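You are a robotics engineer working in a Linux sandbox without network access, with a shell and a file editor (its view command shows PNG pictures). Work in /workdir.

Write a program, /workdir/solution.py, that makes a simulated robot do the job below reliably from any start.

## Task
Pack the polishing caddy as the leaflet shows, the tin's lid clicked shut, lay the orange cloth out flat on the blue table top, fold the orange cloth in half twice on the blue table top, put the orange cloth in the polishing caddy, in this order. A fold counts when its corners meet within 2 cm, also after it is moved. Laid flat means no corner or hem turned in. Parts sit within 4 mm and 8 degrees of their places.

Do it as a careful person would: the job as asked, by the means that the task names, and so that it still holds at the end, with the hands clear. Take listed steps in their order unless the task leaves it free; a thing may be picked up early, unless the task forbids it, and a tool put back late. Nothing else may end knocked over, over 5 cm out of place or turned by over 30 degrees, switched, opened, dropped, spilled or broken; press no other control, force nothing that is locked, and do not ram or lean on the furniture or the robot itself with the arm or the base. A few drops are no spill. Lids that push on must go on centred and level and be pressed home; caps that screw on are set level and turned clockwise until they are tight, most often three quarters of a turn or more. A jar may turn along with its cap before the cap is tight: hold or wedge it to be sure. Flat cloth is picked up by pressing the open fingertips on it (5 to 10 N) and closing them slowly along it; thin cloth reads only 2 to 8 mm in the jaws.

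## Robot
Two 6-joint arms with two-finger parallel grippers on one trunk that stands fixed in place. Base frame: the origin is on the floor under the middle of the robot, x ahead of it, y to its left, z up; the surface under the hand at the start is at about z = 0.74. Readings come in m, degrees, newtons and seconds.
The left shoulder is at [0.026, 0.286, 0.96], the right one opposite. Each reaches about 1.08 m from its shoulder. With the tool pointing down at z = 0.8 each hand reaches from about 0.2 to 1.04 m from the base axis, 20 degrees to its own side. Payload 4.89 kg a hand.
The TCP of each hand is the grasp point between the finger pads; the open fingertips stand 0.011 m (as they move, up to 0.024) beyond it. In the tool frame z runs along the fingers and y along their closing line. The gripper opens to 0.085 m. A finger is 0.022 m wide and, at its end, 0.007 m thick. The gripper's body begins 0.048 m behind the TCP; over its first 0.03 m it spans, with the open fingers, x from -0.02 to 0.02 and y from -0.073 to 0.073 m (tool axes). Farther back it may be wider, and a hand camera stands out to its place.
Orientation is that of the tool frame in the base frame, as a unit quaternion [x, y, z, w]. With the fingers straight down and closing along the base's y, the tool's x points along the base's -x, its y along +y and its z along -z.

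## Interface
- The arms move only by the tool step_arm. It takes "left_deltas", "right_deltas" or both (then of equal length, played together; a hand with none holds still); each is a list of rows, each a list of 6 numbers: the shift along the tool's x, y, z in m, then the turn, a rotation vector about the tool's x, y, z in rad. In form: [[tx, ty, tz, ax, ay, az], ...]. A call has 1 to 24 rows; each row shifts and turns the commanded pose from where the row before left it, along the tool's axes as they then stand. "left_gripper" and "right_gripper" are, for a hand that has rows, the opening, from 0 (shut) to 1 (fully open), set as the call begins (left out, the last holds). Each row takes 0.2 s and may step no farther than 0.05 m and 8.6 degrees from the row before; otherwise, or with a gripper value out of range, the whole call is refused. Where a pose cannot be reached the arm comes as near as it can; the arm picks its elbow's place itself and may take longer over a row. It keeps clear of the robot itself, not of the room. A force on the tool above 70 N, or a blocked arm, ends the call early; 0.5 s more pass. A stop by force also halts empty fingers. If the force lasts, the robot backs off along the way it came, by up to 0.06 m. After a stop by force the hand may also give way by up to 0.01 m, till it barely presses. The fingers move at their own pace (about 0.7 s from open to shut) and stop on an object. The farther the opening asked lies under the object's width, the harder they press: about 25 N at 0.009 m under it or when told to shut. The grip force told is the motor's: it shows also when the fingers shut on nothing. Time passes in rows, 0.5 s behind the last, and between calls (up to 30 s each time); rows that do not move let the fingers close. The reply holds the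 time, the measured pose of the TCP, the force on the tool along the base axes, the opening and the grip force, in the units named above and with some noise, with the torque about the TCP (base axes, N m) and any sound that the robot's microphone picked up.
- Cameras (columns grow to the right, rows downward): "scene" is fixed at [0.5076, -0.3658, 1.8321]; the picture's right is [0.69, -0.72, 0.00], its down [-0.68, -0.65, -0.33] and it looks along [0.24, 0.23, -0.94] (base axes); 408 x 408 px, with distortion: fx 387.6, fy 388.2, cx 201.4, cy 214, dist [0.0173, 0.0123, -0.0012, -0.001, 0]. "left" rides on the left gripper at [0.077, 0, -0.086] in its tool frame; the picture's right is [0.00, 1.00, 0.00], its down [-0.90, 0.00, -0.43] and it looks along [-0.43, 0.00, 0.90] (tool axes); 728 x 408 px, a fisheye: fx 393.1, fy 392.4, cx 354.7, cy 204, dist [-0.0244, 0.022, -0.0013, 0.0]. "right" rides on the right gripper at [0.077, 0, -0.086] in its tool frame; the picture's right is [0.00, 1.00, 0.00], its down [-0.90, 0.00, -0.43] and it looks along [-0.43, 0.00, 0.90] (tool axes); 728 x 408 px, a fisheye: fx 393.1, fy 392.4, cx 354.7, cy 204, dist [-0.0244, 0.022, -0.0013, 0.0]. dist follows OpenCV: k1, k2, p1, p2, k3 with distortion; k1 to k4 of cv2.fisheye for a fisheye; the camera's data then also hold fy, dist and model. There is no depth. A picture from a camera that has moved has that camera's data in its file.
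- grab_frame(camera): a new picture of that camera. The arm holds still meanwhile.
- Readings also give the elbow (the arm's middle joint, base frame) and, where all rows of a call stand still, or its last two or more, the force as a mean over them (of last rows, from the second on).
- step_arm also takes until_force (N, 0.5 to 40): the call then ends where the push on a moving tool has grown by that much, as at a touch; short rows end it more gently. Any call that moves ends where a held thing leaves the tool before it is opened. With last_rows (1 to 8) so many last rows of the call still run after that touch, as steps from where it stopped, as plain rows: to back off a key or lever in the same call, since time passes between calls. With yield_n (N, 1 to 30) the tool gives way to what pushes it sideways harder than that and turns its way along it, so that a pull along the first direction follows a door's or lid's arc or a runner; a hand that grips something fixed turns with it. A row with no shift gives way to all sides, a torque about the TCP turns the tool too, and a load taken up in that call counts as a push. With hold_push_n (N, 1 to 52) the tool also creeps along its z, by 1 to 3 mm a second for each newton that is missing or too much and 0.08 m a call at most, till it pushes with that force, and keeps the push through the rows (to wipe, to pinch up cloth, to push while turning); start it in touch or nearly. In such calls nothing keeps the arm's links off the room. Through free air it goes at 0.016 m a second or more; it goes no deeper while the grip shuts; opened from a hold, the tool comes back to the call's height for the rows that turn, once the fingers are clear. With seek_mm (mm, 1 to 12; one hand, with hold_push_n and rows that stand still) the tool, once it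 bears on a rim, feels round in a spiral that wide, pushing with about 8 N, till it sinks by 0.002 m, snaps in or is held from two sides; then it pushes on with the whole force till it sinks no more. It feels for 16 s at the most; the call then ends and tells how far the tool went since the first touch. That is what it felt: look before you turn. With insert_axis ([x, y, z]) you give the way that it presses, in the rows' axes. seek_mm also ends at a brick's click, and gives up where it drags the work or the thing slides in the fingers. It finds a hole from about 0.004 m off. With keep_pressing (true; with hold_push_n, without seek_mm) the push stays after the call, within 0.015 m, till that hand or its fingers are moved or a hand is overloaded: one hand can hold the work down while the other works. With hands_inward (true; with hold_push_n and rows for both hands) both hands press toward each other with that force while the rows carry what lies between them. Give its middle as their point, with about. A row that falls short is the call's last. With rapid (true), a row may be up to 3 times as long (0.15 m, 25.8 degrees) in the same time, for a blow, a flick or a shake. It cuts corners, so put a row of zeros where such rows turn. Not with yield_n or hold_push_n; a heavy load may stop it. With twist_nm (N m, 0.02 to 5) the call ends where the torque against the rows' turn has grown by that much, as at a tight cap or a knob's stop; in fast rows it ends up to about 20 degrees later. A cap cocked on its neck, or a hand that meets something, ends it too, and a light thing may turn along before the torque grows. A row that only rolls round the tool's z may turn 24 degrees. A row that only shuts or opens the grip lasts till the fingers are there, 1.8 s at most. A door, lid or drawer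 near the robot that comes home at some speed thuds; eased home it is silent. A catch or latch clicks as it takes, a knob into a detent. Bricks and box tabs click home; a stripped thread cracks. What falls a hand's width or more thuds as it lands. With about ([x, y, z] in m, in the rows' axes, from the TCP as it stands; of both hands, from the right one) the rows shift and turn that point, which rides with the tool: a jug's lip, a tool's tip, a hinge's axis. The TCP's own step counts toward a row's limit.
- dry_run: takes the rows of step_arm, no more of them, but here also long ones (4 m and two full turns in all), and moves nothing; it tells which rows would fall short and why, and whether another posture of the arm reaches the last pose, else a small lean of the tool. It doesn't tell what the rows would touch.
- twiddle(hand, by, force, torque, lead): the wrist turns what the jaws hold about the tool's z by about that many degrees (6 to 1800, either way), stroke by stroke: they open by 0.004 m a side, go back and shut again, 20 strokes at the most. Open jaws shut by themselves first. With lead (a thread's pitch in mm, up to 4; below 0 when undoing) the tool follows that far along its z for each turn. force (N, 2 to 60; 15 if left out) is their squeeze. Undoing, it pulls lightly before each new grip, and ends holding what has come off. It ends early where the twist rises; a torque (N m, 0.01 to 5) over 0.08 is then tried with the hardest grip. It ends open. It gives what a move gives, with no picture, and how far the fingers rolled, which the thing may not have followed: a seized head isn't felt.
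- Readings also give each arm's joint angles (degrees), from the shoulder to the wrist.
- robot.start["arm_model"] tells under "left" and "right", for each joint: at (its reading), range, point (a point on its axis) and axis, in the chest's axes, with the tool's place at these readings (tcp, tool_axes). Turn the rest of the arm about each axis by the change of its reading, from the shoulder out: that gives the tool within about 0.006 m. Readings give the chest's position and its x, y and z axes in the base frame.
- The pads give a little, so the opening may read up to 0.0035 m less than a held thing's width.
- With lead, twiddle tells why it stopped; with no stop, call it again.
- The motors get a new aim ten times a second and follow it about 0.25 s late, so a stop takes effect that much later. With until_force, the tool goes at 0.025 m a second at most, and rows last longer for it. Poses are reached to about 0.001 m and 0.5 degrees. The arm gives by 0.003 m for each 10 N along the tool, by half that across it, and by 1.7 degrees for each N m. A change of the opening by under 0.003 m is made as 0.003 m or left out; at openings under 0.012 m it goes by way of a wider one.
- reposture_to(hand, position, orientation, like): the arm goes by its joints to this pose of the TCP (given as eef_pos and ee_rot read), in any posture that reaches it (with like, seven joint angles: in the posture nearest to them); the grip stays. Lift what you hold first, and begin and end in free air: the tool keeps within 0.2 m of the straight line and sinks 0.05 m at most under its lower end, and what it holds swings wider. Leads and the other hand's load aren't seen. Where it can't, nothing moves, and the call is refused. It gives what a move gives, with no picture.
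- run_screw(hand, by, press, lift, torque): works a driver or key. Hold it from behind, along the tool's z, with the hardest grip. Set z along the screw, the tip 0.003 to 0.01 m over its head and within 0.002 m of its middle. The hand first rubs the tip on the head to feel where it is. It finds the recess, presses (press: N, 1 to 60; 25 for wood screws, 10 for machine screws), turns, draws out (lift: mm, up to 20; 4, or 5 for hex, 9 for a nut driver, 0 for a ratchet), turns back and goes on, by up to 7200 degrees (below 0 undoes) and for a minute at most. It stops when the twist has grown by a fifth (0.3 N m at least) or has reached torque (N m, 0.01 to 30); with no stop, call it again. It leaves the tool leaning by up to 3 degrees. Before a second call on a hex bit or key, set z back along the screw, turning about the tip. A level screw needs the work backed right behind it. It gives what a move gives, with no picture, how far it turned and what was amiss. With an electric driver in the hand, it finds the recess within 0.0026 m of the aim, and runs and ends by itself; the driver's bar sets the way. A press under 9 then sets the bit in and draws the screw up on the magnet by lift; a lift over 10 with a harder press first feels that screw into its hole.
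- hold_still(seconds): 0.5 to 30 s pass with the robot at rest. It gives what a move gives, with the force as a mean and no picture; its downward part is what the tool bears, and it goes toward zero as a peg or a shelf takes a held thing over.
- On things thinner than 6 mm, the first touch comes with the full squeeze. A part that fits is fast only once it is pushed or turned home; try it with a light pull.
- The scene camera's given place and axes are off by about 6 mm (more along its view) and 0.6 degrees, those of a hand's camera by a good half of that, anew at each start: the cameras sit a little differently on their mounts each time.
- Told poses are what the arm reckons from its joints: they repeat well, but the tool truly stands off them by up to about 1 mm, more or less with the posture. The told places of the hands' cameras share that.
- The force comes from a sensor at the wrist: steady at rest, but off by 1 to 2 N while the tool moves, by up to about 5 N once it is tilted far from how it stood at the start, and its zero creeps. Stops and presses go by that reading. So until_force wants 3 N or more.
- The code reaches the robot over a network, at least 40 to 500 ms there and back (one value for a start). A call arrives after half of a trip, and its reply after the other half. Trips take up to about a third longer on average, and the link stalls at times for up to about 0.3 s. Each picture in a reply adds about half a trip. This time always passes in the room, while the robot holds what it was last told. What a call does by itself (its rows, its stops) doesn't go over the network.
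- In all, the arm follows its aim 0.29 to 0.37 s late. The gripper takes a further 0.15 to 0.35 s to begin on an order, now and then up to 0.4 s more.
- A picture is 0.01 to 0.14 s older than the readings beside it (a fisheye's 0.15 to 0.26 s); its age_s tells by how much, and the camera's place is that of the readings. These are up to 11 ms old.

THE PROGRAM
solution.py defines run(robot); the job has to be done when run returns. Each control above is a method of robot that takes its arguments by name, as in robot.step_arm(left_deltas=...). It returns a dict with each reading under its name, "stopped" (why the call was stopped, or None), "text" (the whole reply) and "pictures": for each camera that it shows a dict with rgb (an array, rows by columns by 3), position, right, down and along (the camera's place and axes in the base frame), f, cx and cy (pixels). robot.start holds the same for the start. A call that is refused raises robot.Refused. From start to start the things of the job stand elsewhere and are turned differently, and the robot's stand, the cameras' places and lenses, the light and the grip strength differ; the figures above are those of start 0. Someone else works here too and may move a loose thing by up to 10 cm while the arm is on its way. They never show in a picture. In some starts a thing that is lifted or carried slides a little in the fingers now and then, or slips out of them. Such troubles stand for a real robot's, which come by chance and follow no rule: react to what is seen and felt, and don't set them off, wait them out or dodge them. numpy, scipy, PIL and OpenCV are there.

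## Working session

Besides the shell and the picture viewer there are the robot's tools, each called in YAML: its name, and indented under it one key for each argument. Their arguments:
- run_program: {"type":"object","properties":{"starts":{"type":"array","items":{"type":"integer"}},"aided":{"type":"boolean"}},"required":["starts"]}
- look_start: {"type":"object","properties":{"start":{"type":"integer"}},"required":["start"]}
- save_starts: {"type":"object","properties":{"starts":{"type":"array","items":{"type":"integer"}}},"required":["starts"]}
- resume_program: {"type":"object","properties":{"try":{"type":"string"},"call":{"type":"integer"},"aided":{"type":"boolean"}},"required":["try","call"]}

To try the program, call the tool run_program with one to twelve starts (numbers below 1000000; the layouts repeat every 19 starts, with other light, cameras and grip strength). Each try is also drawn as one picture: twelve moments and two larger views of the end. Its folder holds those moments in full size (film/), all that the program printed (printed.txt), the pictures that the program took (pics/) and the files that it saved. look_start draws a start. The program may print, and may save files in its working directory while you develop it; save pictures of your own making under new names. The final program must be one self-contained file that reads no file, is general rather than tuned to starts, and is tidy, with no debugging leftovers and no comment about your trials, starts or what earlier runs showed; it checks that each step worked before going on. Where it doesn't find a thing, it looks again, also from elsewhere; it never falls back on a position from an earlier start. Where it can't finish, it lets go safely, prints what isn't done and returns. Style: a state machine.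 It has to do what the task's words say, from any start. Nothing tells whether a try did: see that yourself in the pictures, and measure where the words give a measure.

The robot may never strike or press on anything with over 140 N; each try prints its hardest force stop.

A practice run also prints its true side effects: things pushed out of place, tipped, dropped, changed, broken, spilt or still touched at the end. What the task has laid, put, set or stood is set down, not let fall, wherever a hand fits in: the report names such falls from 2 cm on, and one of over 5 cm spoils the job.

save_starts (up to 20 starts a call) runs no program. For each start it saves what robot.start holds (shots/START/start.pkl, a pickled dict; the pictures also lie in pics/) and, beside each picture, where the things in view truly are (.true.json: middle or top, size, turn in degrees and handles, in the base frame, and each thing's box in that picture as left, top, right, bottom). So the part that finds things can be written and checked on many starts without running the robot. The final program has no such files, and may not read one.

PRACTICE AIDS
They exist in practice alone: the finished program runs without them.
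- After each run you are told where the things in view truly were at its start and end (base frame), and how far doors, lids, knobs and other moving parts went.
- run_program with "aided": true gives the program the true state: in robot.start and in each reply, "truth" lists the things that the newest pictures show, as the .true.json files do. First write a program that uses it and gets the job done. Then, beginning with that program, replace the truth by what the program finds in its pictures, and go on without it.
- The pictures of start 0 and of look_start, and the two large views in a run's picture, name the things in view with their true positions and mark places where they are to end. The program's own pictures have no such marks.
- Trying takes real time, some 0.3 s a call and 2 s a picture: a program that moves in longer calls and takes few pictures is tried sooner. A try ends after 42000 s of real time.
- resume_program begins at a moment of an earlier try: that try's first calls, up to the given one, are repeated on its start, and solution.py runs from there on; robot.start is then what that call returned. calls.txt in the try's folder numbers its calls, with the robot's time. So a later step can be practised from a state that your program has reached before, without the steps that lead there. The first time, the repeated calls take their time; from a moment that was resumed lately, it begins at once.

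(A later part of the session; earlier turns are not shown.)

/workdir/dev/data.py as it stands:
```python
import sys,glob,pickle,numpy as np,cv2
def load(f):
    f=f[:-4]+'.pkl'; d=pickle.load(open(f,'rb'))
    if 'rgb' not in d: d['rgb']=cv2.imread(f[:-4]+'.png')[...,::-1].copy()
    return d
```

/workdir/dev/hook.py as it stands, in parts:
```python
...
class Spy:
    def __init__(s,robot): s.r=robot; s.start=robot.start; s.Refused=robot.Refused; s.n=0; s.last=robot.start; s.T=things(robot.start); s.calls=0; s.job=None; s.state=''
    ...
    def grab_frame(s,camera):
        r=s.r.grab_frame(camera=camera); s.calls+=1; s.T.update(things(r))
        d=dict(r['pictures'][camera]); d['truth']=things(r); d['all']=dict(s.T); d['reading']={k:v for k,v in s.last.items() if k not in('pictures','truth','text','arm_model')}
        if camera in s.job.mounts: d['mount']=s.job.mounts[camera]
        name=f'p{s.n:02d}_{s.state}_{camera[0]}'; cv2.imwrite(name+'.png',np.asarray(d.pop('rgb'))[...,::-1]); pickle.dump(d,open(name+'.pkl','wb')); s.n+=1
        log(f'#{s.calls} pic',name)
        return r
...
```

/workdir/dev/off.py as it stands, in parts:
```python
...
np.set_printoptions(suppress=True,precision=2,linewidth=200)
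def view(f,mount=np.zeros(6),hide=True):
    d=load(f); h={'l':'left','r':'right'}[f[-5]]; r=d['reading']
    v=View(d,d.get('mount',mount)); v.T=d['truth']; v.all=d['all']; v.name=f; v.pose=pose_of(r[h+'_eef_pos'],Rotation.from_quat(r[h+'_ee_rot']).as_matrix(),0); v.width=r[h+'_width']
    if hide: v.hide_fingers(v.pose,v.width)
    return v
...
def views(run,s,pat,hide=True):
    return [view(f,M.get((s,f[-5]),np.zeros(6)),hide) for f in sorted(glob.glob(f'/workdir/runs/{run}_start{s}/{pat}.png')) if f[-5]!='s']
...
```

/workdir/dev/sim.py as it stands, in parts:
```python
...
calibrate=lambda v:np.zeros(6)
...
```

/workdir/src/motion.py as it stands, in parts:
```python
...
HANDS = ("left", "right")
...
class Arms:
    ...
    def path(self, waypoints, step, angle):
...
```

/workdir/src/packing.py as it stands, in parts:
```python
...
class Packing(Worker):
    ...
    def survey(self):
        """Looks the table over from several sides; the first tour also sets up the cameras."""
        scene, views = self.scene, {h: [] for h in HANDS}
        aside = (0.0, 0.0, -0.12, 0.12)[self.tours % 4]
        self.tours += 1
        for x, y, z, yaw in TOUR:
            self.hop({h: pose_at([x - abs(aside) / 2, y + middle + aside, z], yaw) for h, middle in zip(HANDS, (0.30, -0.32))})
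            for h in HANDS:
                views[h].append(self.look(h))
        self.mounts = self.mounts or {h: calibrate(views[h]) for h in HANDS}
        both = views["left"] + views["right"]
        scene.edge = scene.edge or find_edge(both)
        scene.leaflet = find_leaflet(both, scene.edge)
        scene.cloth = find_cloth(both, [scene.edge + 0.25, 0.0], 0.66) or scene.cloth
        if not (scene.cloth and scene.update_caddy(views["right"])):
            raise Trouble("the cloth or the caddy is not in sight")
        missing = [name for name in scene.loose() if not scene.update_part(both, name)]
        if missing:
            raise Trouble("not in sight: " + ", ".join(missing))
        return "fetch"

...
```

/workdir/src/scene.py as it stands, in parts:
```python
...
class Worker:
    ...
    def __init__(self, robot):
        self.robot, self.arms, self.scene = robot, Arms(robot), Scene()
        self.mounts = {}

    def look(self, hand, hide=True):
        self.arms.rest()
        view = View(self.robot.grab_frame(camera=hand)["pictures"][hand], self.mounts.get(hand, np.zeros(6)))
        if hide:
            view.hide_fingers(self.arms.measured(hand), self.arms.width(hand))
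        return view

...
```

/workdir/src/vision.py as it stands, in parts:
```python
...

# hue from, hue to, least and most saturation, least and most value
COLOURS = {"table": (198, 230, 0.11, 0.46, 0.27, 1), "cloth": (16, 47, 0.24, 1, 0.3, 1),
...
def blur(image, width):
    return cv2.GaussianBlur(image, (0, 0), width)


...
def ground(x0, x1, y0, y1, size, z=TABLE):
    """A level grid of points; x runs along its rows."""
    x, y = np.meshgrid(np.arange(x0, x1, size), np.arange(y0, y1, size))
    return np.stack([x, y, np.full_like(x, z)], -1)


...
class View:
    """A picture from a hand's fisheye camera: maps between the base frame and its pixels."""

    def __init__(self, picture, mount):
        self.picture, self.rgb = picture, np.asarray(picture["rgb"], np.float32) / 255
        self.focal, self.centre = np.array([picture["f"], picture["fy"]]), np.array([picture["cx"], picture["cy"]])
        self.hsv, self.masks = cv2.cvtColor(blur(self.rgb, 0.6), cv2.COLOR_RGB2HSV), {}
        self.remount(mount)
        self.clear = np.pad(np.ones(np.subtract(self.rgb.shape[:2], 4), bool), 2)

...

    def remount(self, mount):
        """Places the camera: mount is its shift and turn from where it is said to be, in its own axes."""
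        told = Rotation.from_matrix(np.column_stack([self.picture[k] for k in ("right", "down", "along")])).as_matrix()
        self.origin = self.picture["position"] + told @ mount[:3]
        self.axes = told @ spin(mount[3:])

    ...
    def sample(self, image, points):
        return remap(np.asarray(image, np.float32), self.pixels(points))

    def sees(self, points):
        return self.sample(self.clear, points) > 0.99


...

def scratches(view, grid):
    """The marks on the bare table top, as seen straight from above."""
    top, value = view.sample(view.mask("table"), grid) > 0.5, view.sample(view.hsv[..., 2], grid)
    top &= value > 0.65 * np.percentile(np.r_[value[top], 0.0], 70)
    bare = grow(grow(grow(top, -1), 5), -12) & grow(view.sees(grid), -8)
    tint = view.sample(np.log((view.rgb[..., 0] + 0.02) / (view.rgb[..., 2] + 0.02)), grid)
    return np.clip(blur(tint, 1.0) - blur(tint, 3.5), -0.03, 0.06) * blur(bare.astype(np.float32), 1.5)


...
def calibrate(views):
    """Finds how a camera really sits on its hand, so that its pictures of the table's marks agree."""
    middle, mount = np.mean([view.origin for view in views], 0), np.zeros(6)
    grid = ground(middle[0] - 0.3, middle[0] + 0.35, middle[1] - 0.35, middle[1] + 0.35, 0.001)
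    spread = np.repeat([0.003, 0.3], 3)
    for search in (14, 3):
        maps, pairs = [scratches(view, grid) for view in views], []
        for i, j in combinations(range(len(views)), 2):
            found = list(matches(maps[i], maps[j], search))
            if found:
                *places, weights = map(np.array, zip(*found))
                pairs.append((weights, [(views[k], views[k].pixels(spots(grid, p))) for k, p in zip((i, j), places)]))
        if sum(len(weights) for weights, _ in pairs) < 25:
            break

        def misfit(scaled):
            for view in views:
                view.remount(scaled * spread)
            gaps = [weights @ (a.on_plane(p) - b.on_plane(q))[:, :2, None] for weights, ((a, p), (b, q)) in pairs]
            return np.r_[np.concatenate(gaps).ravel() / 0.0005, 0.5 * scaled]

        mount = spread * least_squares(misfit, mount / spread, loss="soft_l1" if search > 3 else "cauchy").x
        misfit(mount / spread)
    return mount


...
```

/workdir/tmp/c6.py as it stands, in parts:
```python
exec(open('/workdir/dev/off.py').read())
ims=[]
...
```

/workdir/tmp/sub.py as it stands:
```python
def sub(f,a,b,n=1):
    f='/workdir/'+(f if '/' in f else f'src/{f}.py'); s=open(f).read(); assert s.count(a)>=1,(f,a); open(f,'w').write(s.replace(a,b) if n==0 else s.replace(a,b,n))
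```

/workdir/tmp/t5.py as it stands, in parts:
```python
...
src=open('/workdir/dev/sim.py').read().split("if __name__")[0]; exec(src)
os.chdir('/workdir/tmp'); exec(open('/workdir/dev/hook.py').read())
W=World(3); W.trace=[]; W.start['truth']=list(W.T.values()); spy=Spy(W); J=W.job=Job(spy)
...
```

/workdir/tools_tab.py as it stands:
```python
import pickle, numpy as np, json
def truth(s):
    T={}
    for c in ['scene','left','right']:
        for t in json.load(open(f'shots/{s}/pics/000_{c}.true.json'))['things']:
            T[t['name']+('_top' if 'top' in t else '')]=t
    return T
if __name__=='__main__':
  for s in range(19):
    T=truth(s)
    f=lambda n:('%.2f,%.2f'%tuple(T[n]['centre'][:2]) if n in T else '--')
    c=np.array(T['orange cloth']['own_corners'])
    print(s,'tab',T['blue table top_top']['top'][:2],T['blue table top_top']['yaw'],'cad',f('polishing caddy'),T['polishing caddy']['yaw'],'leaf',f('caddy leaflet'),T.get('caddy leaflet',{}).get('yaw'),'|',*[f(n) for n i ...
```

View /workdir/tmp/m.png

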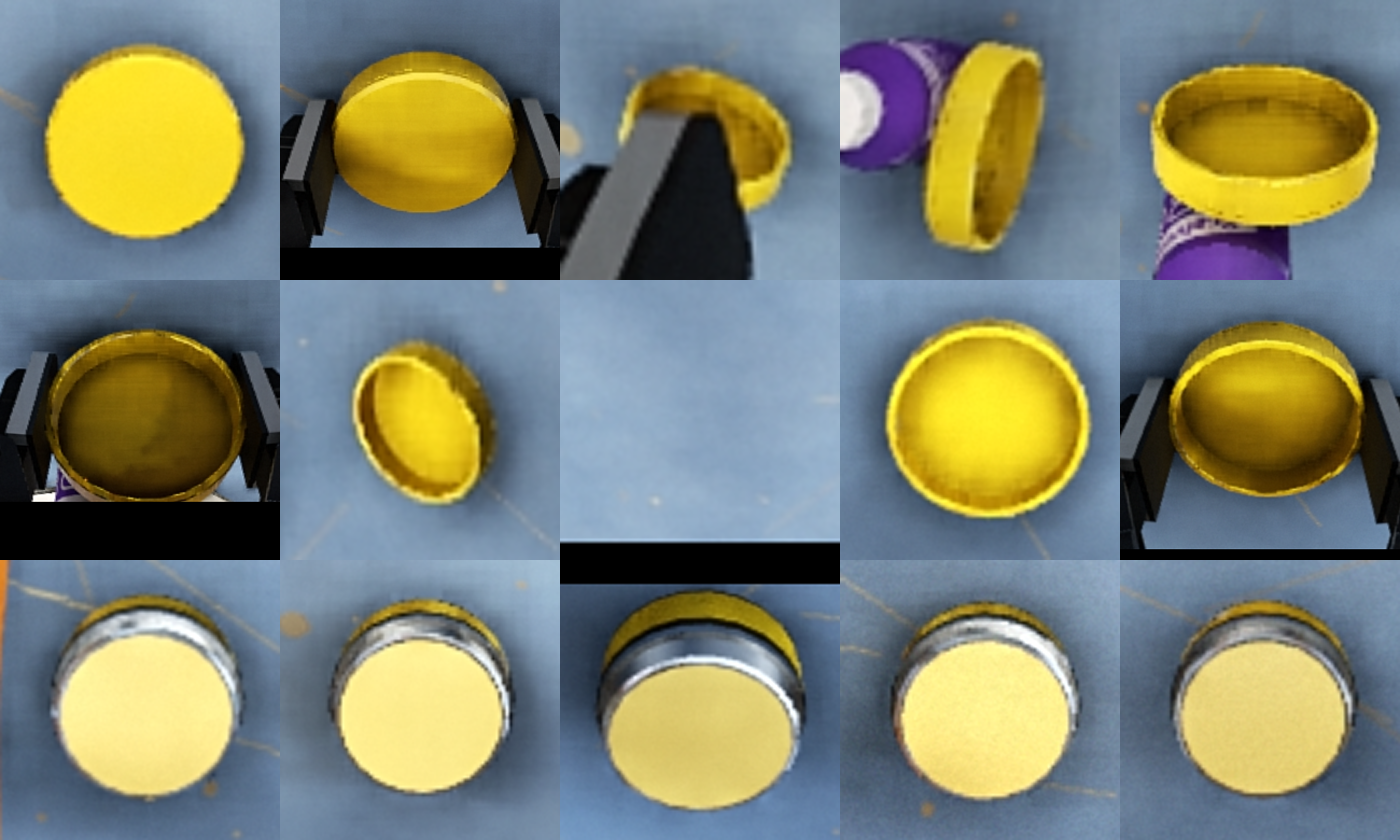

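```bash
cd /workdir && cp -r src tmp/src_022 && cat > tmp/ed.py <<'E'
exec(open('/workdir/tmp/sub.py').read())
# white balance
sub('vision','''    def __init__(self, picture, mount):
        self.picture, self.rgb = picture, np.asarray(picture["rgb"], np.float32) / 255
        self.focal, self.centre = np.array([picture["f"], picture["fy"]]), np.array([picture["cx"], picture["cy"]])
        self.hsv, self.masks = cv2.cvtColor(blur(self.rgb, 0.6), cv2.COLOR_RGB2HSV), {}
        self.remount(mount)
''','''    def __init__(self, picture, mount=np.zeros(6), gains=np.ones(3)):
        self.picture = picture
        self.focal, self.centre = np.array([picture["f"], picture["fy"]]), np.array([picture["cx"], picture["cy"]])
        self.recolour(gains)
        self.remount(mount)
''')
sub('vision','''    def remount(self, mount):''','''    def recolour(self, gains):
        """Scales red, green and blue, so that what was overexposed stays white."""
        self.rgb = np.minimum(np.asarray(self.picture["rgb"]) * gains / 255, min(*gains, 1.0)).astype(np.float32)
        self.hsv, self.masks = cv2.cvtColor(blur(self.rgb, 0.6), cv2.COLOR_RGB2HSV), {}

    def remount(self, mount):''')
sub('vision','''def scratches(view, grid):''','''def balance(views):
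    """Finds the gains that give the table top its true colour in a camera's pictures."""
    grid = ground(0.53, 0.9, -0.58, 0.55, 0.01)
    rgb = np.vstack([view.sample(view.rgb, grid)[view.sees(grid)] for view in views])
    rgb = rgb[rgb[:, 2] > 0.8 * rgb[:, 0]]
    gains = TABLE_COLOUR / np.median(rgb[rgb[:, 1] > 0.7 * np.percentile(rgb[:, 1], 75)], 0)
    for view in views:
        view.recolour(gains)
    return gains


def scratches(view, grid):''')
sub('vision','''# hue from, hue to,''','''TABLE_COLOUR = np.array([0.515, 0.61, 0.715])
# hue from, hue to,''')
sub('vision','''    middle, mount = np.mean([view.origin for view in views], 0), np.zeros(6)''','''    middle, mount = np.mean([view.origin for view in views], 0), np.zeros(6)''')
sub('scene','''        self.mounts = {}''','''        self.cameras = {}         # for each hand, its camera's mount and gains''')
sub('scene','''self.mounts.get(hand, np.zeros(6)))''','''**self.cameras.get(hand, {}))''')
sub('packing','''self.mounts = self.mounts or {h: calibrate(views[h]) for h in HANDS}''','''self.cameras = self.cameras or {h: {"gains": balance(views[h]), "mount": calibrate(views[h])} for h in HANDS}''')
sub('dev/hook.py',"if camera in s.job.mounts: d['mount']=s.job.mounts[camera]","d.update(s.job.cameras.get(camera,{}))")
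sub('dev/off.py',"v=View(d,d.get('mount',mount));","v=View(d,d.get('mount',mount),d.get('gains',gains(f)));")
sub('dev/off.py',"def view(f,","""_G={}
def gains(f):
    k=os.path.dirname(f),f[-5]
    if k not in _G:
        _G[k]=np.ones(3); vs=[view(g) for g in sorted(glob.glob(f'{k[0]}/p0?_survey_{k[1]}.png'))]
        if vs: _G[k]=balance(vs)
    return _G[k]
def view(f,""")
E
python3 tmp/ed.py; grep -n "mounts\|View(" dev/sim.py; cat dev/sim.py | head -90
```

```text
"""Kinematic world with perception stubbed by the truth: catches Python errors and planning dead ends."""
import sys,pickle,os,time; sys.path.insert(0,'/workdir'); os.chdir('/workdir')
from tools_tab import truth
for _f in 'motion pack vision finders scene packing folding job'.split(): exec(compile(open(f'/workdir/src/{_f}.py').read(),f'/workdir/src/{_f}.py','exec'))
class World:
    class Refused(Exception): pass
    def __init__(s,n):
        os.chdir('/workdir'); s.start=pickle.load(open(f'shots/{n}/start.pkl','rb')); T=s.T=truth(n); os.chdir('/workdir/tmp')
        s.st=dict(s.start); s.t=0; s.held={}; s.reach={h:Reach(s.start,h) for h in HANDS}; s.yaw={h:0 for h in HANDS}; s.least=(1,); s.pics=0
        s.parts={k:Fit(np.array(T[k]['centre'])-Z*PARTS[k].height/2,np.eye(3),1,99) for k in PARTS}
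        for k,p in s.parts.items(): p.origin[2]=TABLE
        K=T['polishing caddy']; s.caddy=np.array([*K['centre'][:2],K['yaw']]); s.edge=T['blue table top_top']['top'][0]-0.4
        s.cloth=np.array(T['orange cloth']['corners']); s.cloth[:,2]=TABLE+0.003
    def pose(s,h):
        p=pose_of(s.st[h+'_eef_pos'],Rotation.from_quat(s.st[h+'_ee_rot']).as_matrix(),s.yaw[h]); s.yaw[h]=p[3]; return p
    def step_arm(s,**k):
        s.st=dict(s.st); n=0; s.st['stopped']=None; s.st['text']=''
        import json; json.dumps(k)
        for h in HANDS:
            if h+'_deltas' not in k: continue
            p=np.array(s.st[h+'_eef_pos']); Q=Rotation.from_quat(s.st[h+'_ee_rot']); rows=k[h+'_deltas']; n=len(rows); assert 1<=n<=24
            if h+'_gripper' in k:
                w=k[h+'_gripper']*FULL
                if h in s.held and w>PARTS[s.held[h][0]].width: 
                    name=s.held.pop(h)[0]
                if h not in s.held:
                    for name,f in s.parts.items():
                        if name==s.job.name and s.state=='fetch' and norm(f.origin-p)<0.07 and w<PARTS[name].width<s.st[h+'_width']: s.held[h]=(name,Q.inv().apply(f.origin-p),Q.as_matrix().T@f.frame)
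                s.st[h+'_width']=PARTS[s.held[h][0]].width if h in s.held else max(w,0.0024*(s.state in('spread','fold_once','fold_again','take_packet')))
            for r in rows:
                assert norm(np.array(r[:3]))<=0.05 and np.degrees(norm(np.array(r[3:])))<=8.6,r
                p=p+Q.apply(r[:3]); Q=Q*Rotation.from_rotvec(r[3:]); s.st[h+'_eef_pos']=p; s.st[h+'_ee_rot']=Q.as_quat()
                s.least=min(s.least,(round(s.reach[h].spare(s.pose(h)),3),s.state,h))
                if h in s.held:
                    name,o,f=s.held[h]; foot=p+Q.apply(o); floor=seat(s.caddy,name)[2] if norm(flat(foot-seat(s.caddy,name)))<0.003 else TABLE
                    if 'until_force' in k and foot[2]<floor: p[2]+=floor-foot[2]; foot[2]=floor; s.st['stopped']='force'
                    s.parts[name]=Fit(foot,Q.as_matrix()@f,1,99)
                    if s.st['stopped']: break
        if k.get('hold_push_n',0)>40: s.st['text']='heard: snap'
        s.t+=n*0.2+0.8; s.st['clock']=round(s.t,1)
        return s.st
    def grab_frame(s,camera): s.pics+=1; s.t+=0.5; return {'pictures':s.start['pictures'],'text':'','stopped':None}
    def hold_still(s,seconds): s.t+=0.8; s.st=dict(s.st,text='',stopped=None); return s.st
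calibrate=lambda v:np.zeros(6)
find_edge=lambda v:W.edge
def find_leaflet(v,e):
    L=W.T.get('caddy leaflet')
    return np.vstack([as_posts(outline(rectangle(-.21,.21,-d,d,z),0.03)@turn(L['yaw']).T+flat(L['centre']),0.01) for d,z in((.09,.80),(.06,.89),(.03,1.0))]) if L else np.zeros((0,4))
fit_caddy=find_caddy=lambda *a:Fit(at(W.caddy,TABLE),turn(W.caddy[2]),1,99)
refit=find_part=lambda v,name,*a:W.parts[name]
fit=lambda v,p,o,f,*a:Fit(o,f,1,99)
def find_cloth(v,m,*a):
    z=TABLE+0.003; h=CLOTH/2; box=lambda c,a,b,w=0:rectangle(-a,a,-b,b,0)@turn(w).T+at(c,z); st=W.state; J=W.job
    if st=='spread': W.cloth=box(m,h,h)
    if st in('fold_once','pull_strip'): W.cloth=box(m,h,h/2)
    if st=='fold_again': W.cloth=box(m,h/2,h/2)
    if st=='swing_packet': W.cloth=box(m,h/2,h/2,-150+135)
    if st=='check_all': W.cloth=box(on_caddy(W.caddy,[0,TRAY,0]),h/2,h/2,W.caddy[2])
    return Cloth(W.cloth,cv2.contourArea(W.cloth[:,:2].astype(np.float32)),True)
_m=Job.margin
def margin(J,*a):
    r=_m(J,*a); W.trace.append('%.0f'%(r*1000)); return r
Job.margin=margin
def play(n,setup=None):
    global W
    W=World(n); J=W.job=Job(W); state='survey'; W.trace=[]
    if setup: setup(W)
    for _ in range(60):
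        W.state=state; t=time.process_time(); nxt=getattr(J,state)(); dt=time.process_time()-t
        W.trace.append(state[:6]+(J.plan.hand[0].upper()+'%d'%lean_of(J.plan.pick) if state=='fetch' and nxt!='inspect_cloth' else '')+('(%.1fs)'%dt if dt>1 else '')+('[%d,%d,%d]'%(J.clamp.roll,J.angle,J.plan_lay([J.clamp])[3]) if state=='lay_packet' else '')); state=nxt
        if state is None: break
    print(n,'edge %.2f'%W.edge,'t',round(W.t),'pics',W.pics,W.least,J.undone(),' '.join(t for t in W.trace if not t.startswith(('check_','insert','press','survey')) or '(' in t))
if __name__=='__main__':
    for n in map(int,sys.argv[1:]):
        try: play(n)
        except Exception:
            import traceback; print(n,W.trace,traceback.format_exc()[-700:])
```

```bash
cd /workdir; ls; wc -l src/*.py; cat build.sh; cat src/motion.py
```

```text
__pycache__
an.py
an2.py
an3.py
an4.py
an5.py
an6.py
build.sh
dev
mk.py
mont.py
pics
runs
shots
show.sh
solution.py
src
start0
sum.sh
tmp
tools_sheet.py
tools_tab.py
   32 src/cloth0.py
  147 src/finders.py
  363 src/folding.py
   82 src/job.py
  274 src/motion.py
   42 src/pack.py
  329 src/packing.py
  141 src/scene.py
  284 src/vision.py
 1694 total
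#!/bin/sh
# build.sh [extra files]: concatenates the sources into solution.py
cd /workdir; cat src/motion.py src/pack.py src/vision.py src/finders.py src/scene.py src/packing.py src/folding.py src/job.py "$@" > solution.py
python3 -m py_compile solution.py && wc solution.py
"""Packs the polishing caddy, lays the cloth flat, folds it twice and lays it in the caddy's tray."""
import re
from collections import Counter, namedtuple
from copy import copy
from itertools import combinations, product

import cv2
import numpy as np
from scipy.optimize import least_squares
from scipy.spatial.transform import Rotation

X, Y, Z = np.eye(3)
HANDS = ("left", "right")
TABLE = 0.74                      # height of the table top
FULL = 0.085                      # widest opening of the jaws
TIP = 0.0245                      # how far the shut fingertips stand beyond the TCP
DOWN = np.diag([-1.0, 1.0, -1.0])


class Trouble(Exception):
    """A step did not work out."""


# ---------------------------------------------------------------- geometry
# A pose is [x, y, z, yaw, lean_x, lean_y]: the TCP, the roll about the fingers and how many
# degrees the fingers lean from straight down toward the base's x and y.

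def norm(v):
    return np.linalg.norm(v, axis=-1)


def unit(v):
    return np.asarray(v, float) / norm(v)


def at(v, z):
    return np.array([v[0], v[1], z], float)


def flat(v):
    return at(v, 0.0)


def heading(v):
    return np.degrees(np.arctan2(v[1], v[0]))


def toward(angle):
    return np.array([np.cos(np.radians(angle)), np.sin(np.radians(angle)), 0.0])


def wrap(angle, period=360.0):
    return (angle + period / 2) % period - period / 2


def spin(degrees):
    return cv2.Rodrigues(np.radians(np.asarray(degrees, float)))[0]


def turn(angle):
    return spin(Z * angle)


def tip_reach(opening):
    """How far the fingertips stand beyond the TCP at this opening."""
    return TIP - 0.057 * (0.9956 - np.sqrt(1 - (opening / 0.114 - 0.094) ** 2))


def axes(pose):
    return spin([pose[5], -pose[4], 0.0]) @ turn(pose[3]) @ DOWN


def pose_at(point, yaw=0.0, lean=(0.0, 0.0), back=0.0):
    """The pose whose TCP stands `back` behind the point."""
    pose = np.array([*point, yaw, lean[0], lean[1]], float)
    pose[:3] -= axes(pose)[:, 2] * back
    return pose


def pose_of(point, frame, near_yaw, back=0.0):
    """As pose_at, for tool axes given as a matrix."""
    side = np.hypot(*frame[:2, 2])
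    lean = frame[:2, 2] * np.degrees(np.arctan2(side, -frame[2, 2])) / max(side, 1e-9)
    yaw = heading((spin([-lean[1], lean[0], 0.0]) @ frame @ DOWN)[:, 0])
    return pose_at(point, near_yaw + wrap(yaw - near_yaw), lean, back)


def leaning(point, yaw, lean, back=0.0):
    """A pose that leans about the closing line of the fingers."""
    return pose_at(point, yaw, toward(yaw) * lean, back)


def lean_of(pose):
    return pose[4:] @ toward(pose[3])[:2]


def shifted(pose, by):
    return np.r_[pose[:3] + by, pose[3:]]


def raised(pose, z):
    """The pose, lifted to the height z if it is lower."""
    return shifted(pose, Z * max(0.0, z - pose[2]))


def placed(points, pose):
    """From tool axes to the base frame."""
    return pose[:3] + points @ axes(pose).T


def box_points(xs, ys, zs):
    return np.stack(np.meshgrid(xs, ys, zs), -1).reshape(-1, 3)


def hand_points(opening):
    """Points on the outside of the fingers, the gripper, its camera and the wrist, in tool axes."""
    half, tip = opening / 2, tip_reach(opening)
    side = np.vstack([box_points([-0.011, 0, 0.011], [half, half + 0.008], [tip, tip - 0.018]),
                      box_points([-0.014, 0.014], [half, half + 0.02], [tip - 0.038]),
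                      box_points([-0.02, 0, 0.02], [0.02, 0.035, 0.05 + half / 2], [-0.04, -0.07])])
    ring = np.array([toward(a) for a in range(0, 360, 30)])
    return np.vstack([side, side * [1, -1, 1],
                      box_points([0.058, 0.077, 0.096], [-0.018, 0.018], [-0.068, -0.1]),
                      box_points([-0.06], [-0.025, 0.025], [-0.08, -0.13]),
                      *[ring * r - Z * z for r, z in ((0.04, 0.078), (0.045, 0.13), (0.06, 0.19), (0.065, 0.26))]])


def clearance(points, posts):
    """Least gap between points and upright posts, given as rows of x, y, radius and top."""
    if not len(posts):
        return 1.0
    beside = norm(points[:, None, :2] - posts[:, :2]) - posts[:, 2]
    return np.maximum(beside, points[:, None, 2] - posts[:, 3]).min()


# ---------------------------------------------------------------- the arms

BOWL = np.array([-Z] + [toward(a) * r - Z * np.sqrt(1 - r * r) for a in range(0, 360, 60) for r in (0.7, 1.0)])


class Reach:
    """Tells from the arm's model whether it can take a pose, and where its wrist then is."""

    def __init__(self, start, hand):
        model = start["arm_model"][hand]
        p, normal = np.array(model["point"]), np.array(model["axis"][1])
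        span = lambda a, b: norm((a - b) - normal * ((a - b) @ normal))
        self.base = p[0] + start["chest position"]
        self.offset, self.forearm_offset = (p[5] - p[0]) @ normal, (p[4] - p[0]) @ normal
        self.length = span(p[3], p[1]) + span(p[4], p[3])
        self.link = span(at(p[6], p[5][2]), p[5])
        self.hand = p[5][2] - model["tcp"][2]

    def posture(self, pose):
        """The wrist seen from the shoulder, the heading of the arm's plane and the way of the wrist's link."""
        z = axes(pose)[:, 2]
        wrist = pose[:3] - self.hand * z - self.base
        plane = heading(wrist) - np.degrees(np.arcsin(np.clip(self.offset / np.hypot(*wrist[:2]), -1, 1)))
        return wrist, plane, unit(-z[2] * toward(plane) + (z @ toward(plane)) * Z)

    def spare_length(self, wrist, plane, link):
        end = wrist - self.link * link
        return self.length - np.hypot(end @ toward(plane), end[2])

    def spare(self, pose):
        """Length that the arm has to spare at this pose; below zero as well if the wrist cannot roll so far."""
        x, _, z = axes(pose).T
        wrist, plane, link = self.posture(pose)
        roll = np.degrees(np.arctan2(np.cross(link, x) @ z, -link @ x))
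        roll = pose[3] - plane + wrap(roll - pose[3] + plane)
        return min(self.spare_length(wrist, plane, link), (170 - abs(roll)) * 0.002, np.hypot(*wrist[:2]) - 0.22)

    def nearest(self, pose):
        """The pose, drawn toward the shoulder if it is too far out."""
        lack = max(0.0, 0.015 - self.spare_length(*self.posture(pose)))
        return shifted(pose, unit(flat(self.base - pose[:3])) * lack * 1.2)

    def wrist_points(self, pose):
        """Points on the underside of the wrist's housings, which hang low when the hand is slanted."""
        wrist, plane, link = self.posture(pose)
        side = toward(plane + 90) * (self.forearm_offset - self.offset)
        end = wrist + self.base - self.link * link
        middles = np.array([end + side * k for k in (0.9, 0.45, 0.0)] + [end + link * self.link * k for k in (0.6, 1.2)])
        return np.vstack([(middles[:, None] + 0.05 * BOWL).reshape(-1, 3), end + side + 0.07 * BOWL])


class Arms:
    """Moves the hands through poses in the base frame and keeps the newest readings."""

    def __init__(self, robot):
        self.robot, self.last = robot, robot.start
        self.reach = {h: Reach(robot.start, h) for h in HANDS}
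        self.aim = {h: np.zeros(6) for h in HANDS}
        self.aim = {h: self.measured(h) for h in HANDS}
        self.adrift = set()       # hands whose aim is only estimated, after a stop or a push
        self.clicked = False

    def take(self, reply):
        self.last = reply
        self.clicked |= bool(re.search("heard:.*(snap|click)", reply["text"]))

    def measured(self, hand):
        frame = Rotation.from_quat(self.last[hand + "_ee_rot"]).as_matrix()
        return pose_of(self.last[hand + "_eef_pos"], frame, self.aim[hand][3])

    def force(self, hand):
        return np.array(self.last[hand + "_ft_force"])

    def width(self, hand):
        return self.last[hand + "_width"]

    def path(self, waypoints, step, angle):
        now = {h: self.aim[h] for h in waypoints[0]}
        path = {h: [] for h in now}
        for goal in waypoints:
            count = max(max(norm((goal[h] - now[h])[:3]) / step, norm((goal[h] - now[h])[3:]) / angle) for h in now)
            for h in now:
                path[h] += list(np.linspace(now[h], goal[h], max(1, int(np.ceil(count - 1e-6))) + 1)[1:])
            now = goal
        return path

    def rows(self, hand, poses):
        return [[*map(float, axes(a).T @ (b - a)[:3]), *map(float, Rotation.from_matrix(axes(a).T @ axes(b)).as_rotvec())]
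                for a, b in zip([self.aim[hand]] + poses, poses)]

    def move(self, *waypoints, step=0.048, angle=8.0, grip=None, **options):
        """Goes through waypoints ({hand: pose}). Returns False if the robot stopped it on the way."""
        path = self.path(waypoints, step, angle)
        for first in range(0, len(next(iter(path.values()))), 24):
            part = {h: poses[first:first + 24] for h, poses in path.items()}
            orders = {h + "_deltas": self.rows(h, poses) for h, poses in part.items()}
            if grip is not None:
                orders.update({h + "_gripper": float(np.clip(grip / FULL, 0, 1)) for h in part})
            self.take(self.robot.step_arm(**orders, **options))
            short = "out of reach" in self.last["text"]
            for h, poses in part.items():
                self.keep_track(h, poses[-1], short or self.last["stopped"], "hold_push_n" in options)
            if short:
                raise Trouble("an arm could not reach a pose")
            if self.last["stopped"]:
                return False
        return True

    def keep_track(self, hand, goal, cut_short, pushed):
        """Works out where the hand is commanded to be: a stop or a push leaves that off the goal."""
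        self.aim[hand] = goal
        seen, give = self.measured(hand), 0.0003 * self.force(hand)
        loaded = norm(self.force(hand)) > 3
        if cut_short:
            turned = norm((seen - goal)[3:]) > 1.5
            self.aim[hand] = shifted(seen if turned else np.r_[seen[:3], goal[3:]], -give * loaded)
            self.adrift.add(hand)
        elif pushed:
            along = axes(seen)[:, 2]
            self.aim[hand] = shifted(goal, along * (((seen - goal)[:3] - give) @ along))
            self.adrift.add(hand)

    def rest(self):
        """Waits till the hands are at rest; those in free air then take their aim from where they stand."""
        self.take(self.robot.hold_still(seconds=0.5))
        for hand in [h for h in self.adrift if norm(self.force(h)) < 3]:
            self.aim[hand] = np.r_[self.measured(hand)[:3], self.aim[hand][3:]]
            self.adrift.remove(hand)

    def go(self, *waypoints, **options):
        """A move through free air, which nothing should stop."""
        if not self.move(*waypoints, **options):
            raise Trouble(self.last["stopped"])

    def stay(self, hands, rows=1, **options):
        return self.move(*[{h: self.aim[h] for h in hands}] * rows, **options)

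    def nudge(self, hands, by, **options):
        return self.move({h: shifted(self.aim[h], by) for h in hands}, **options)
```

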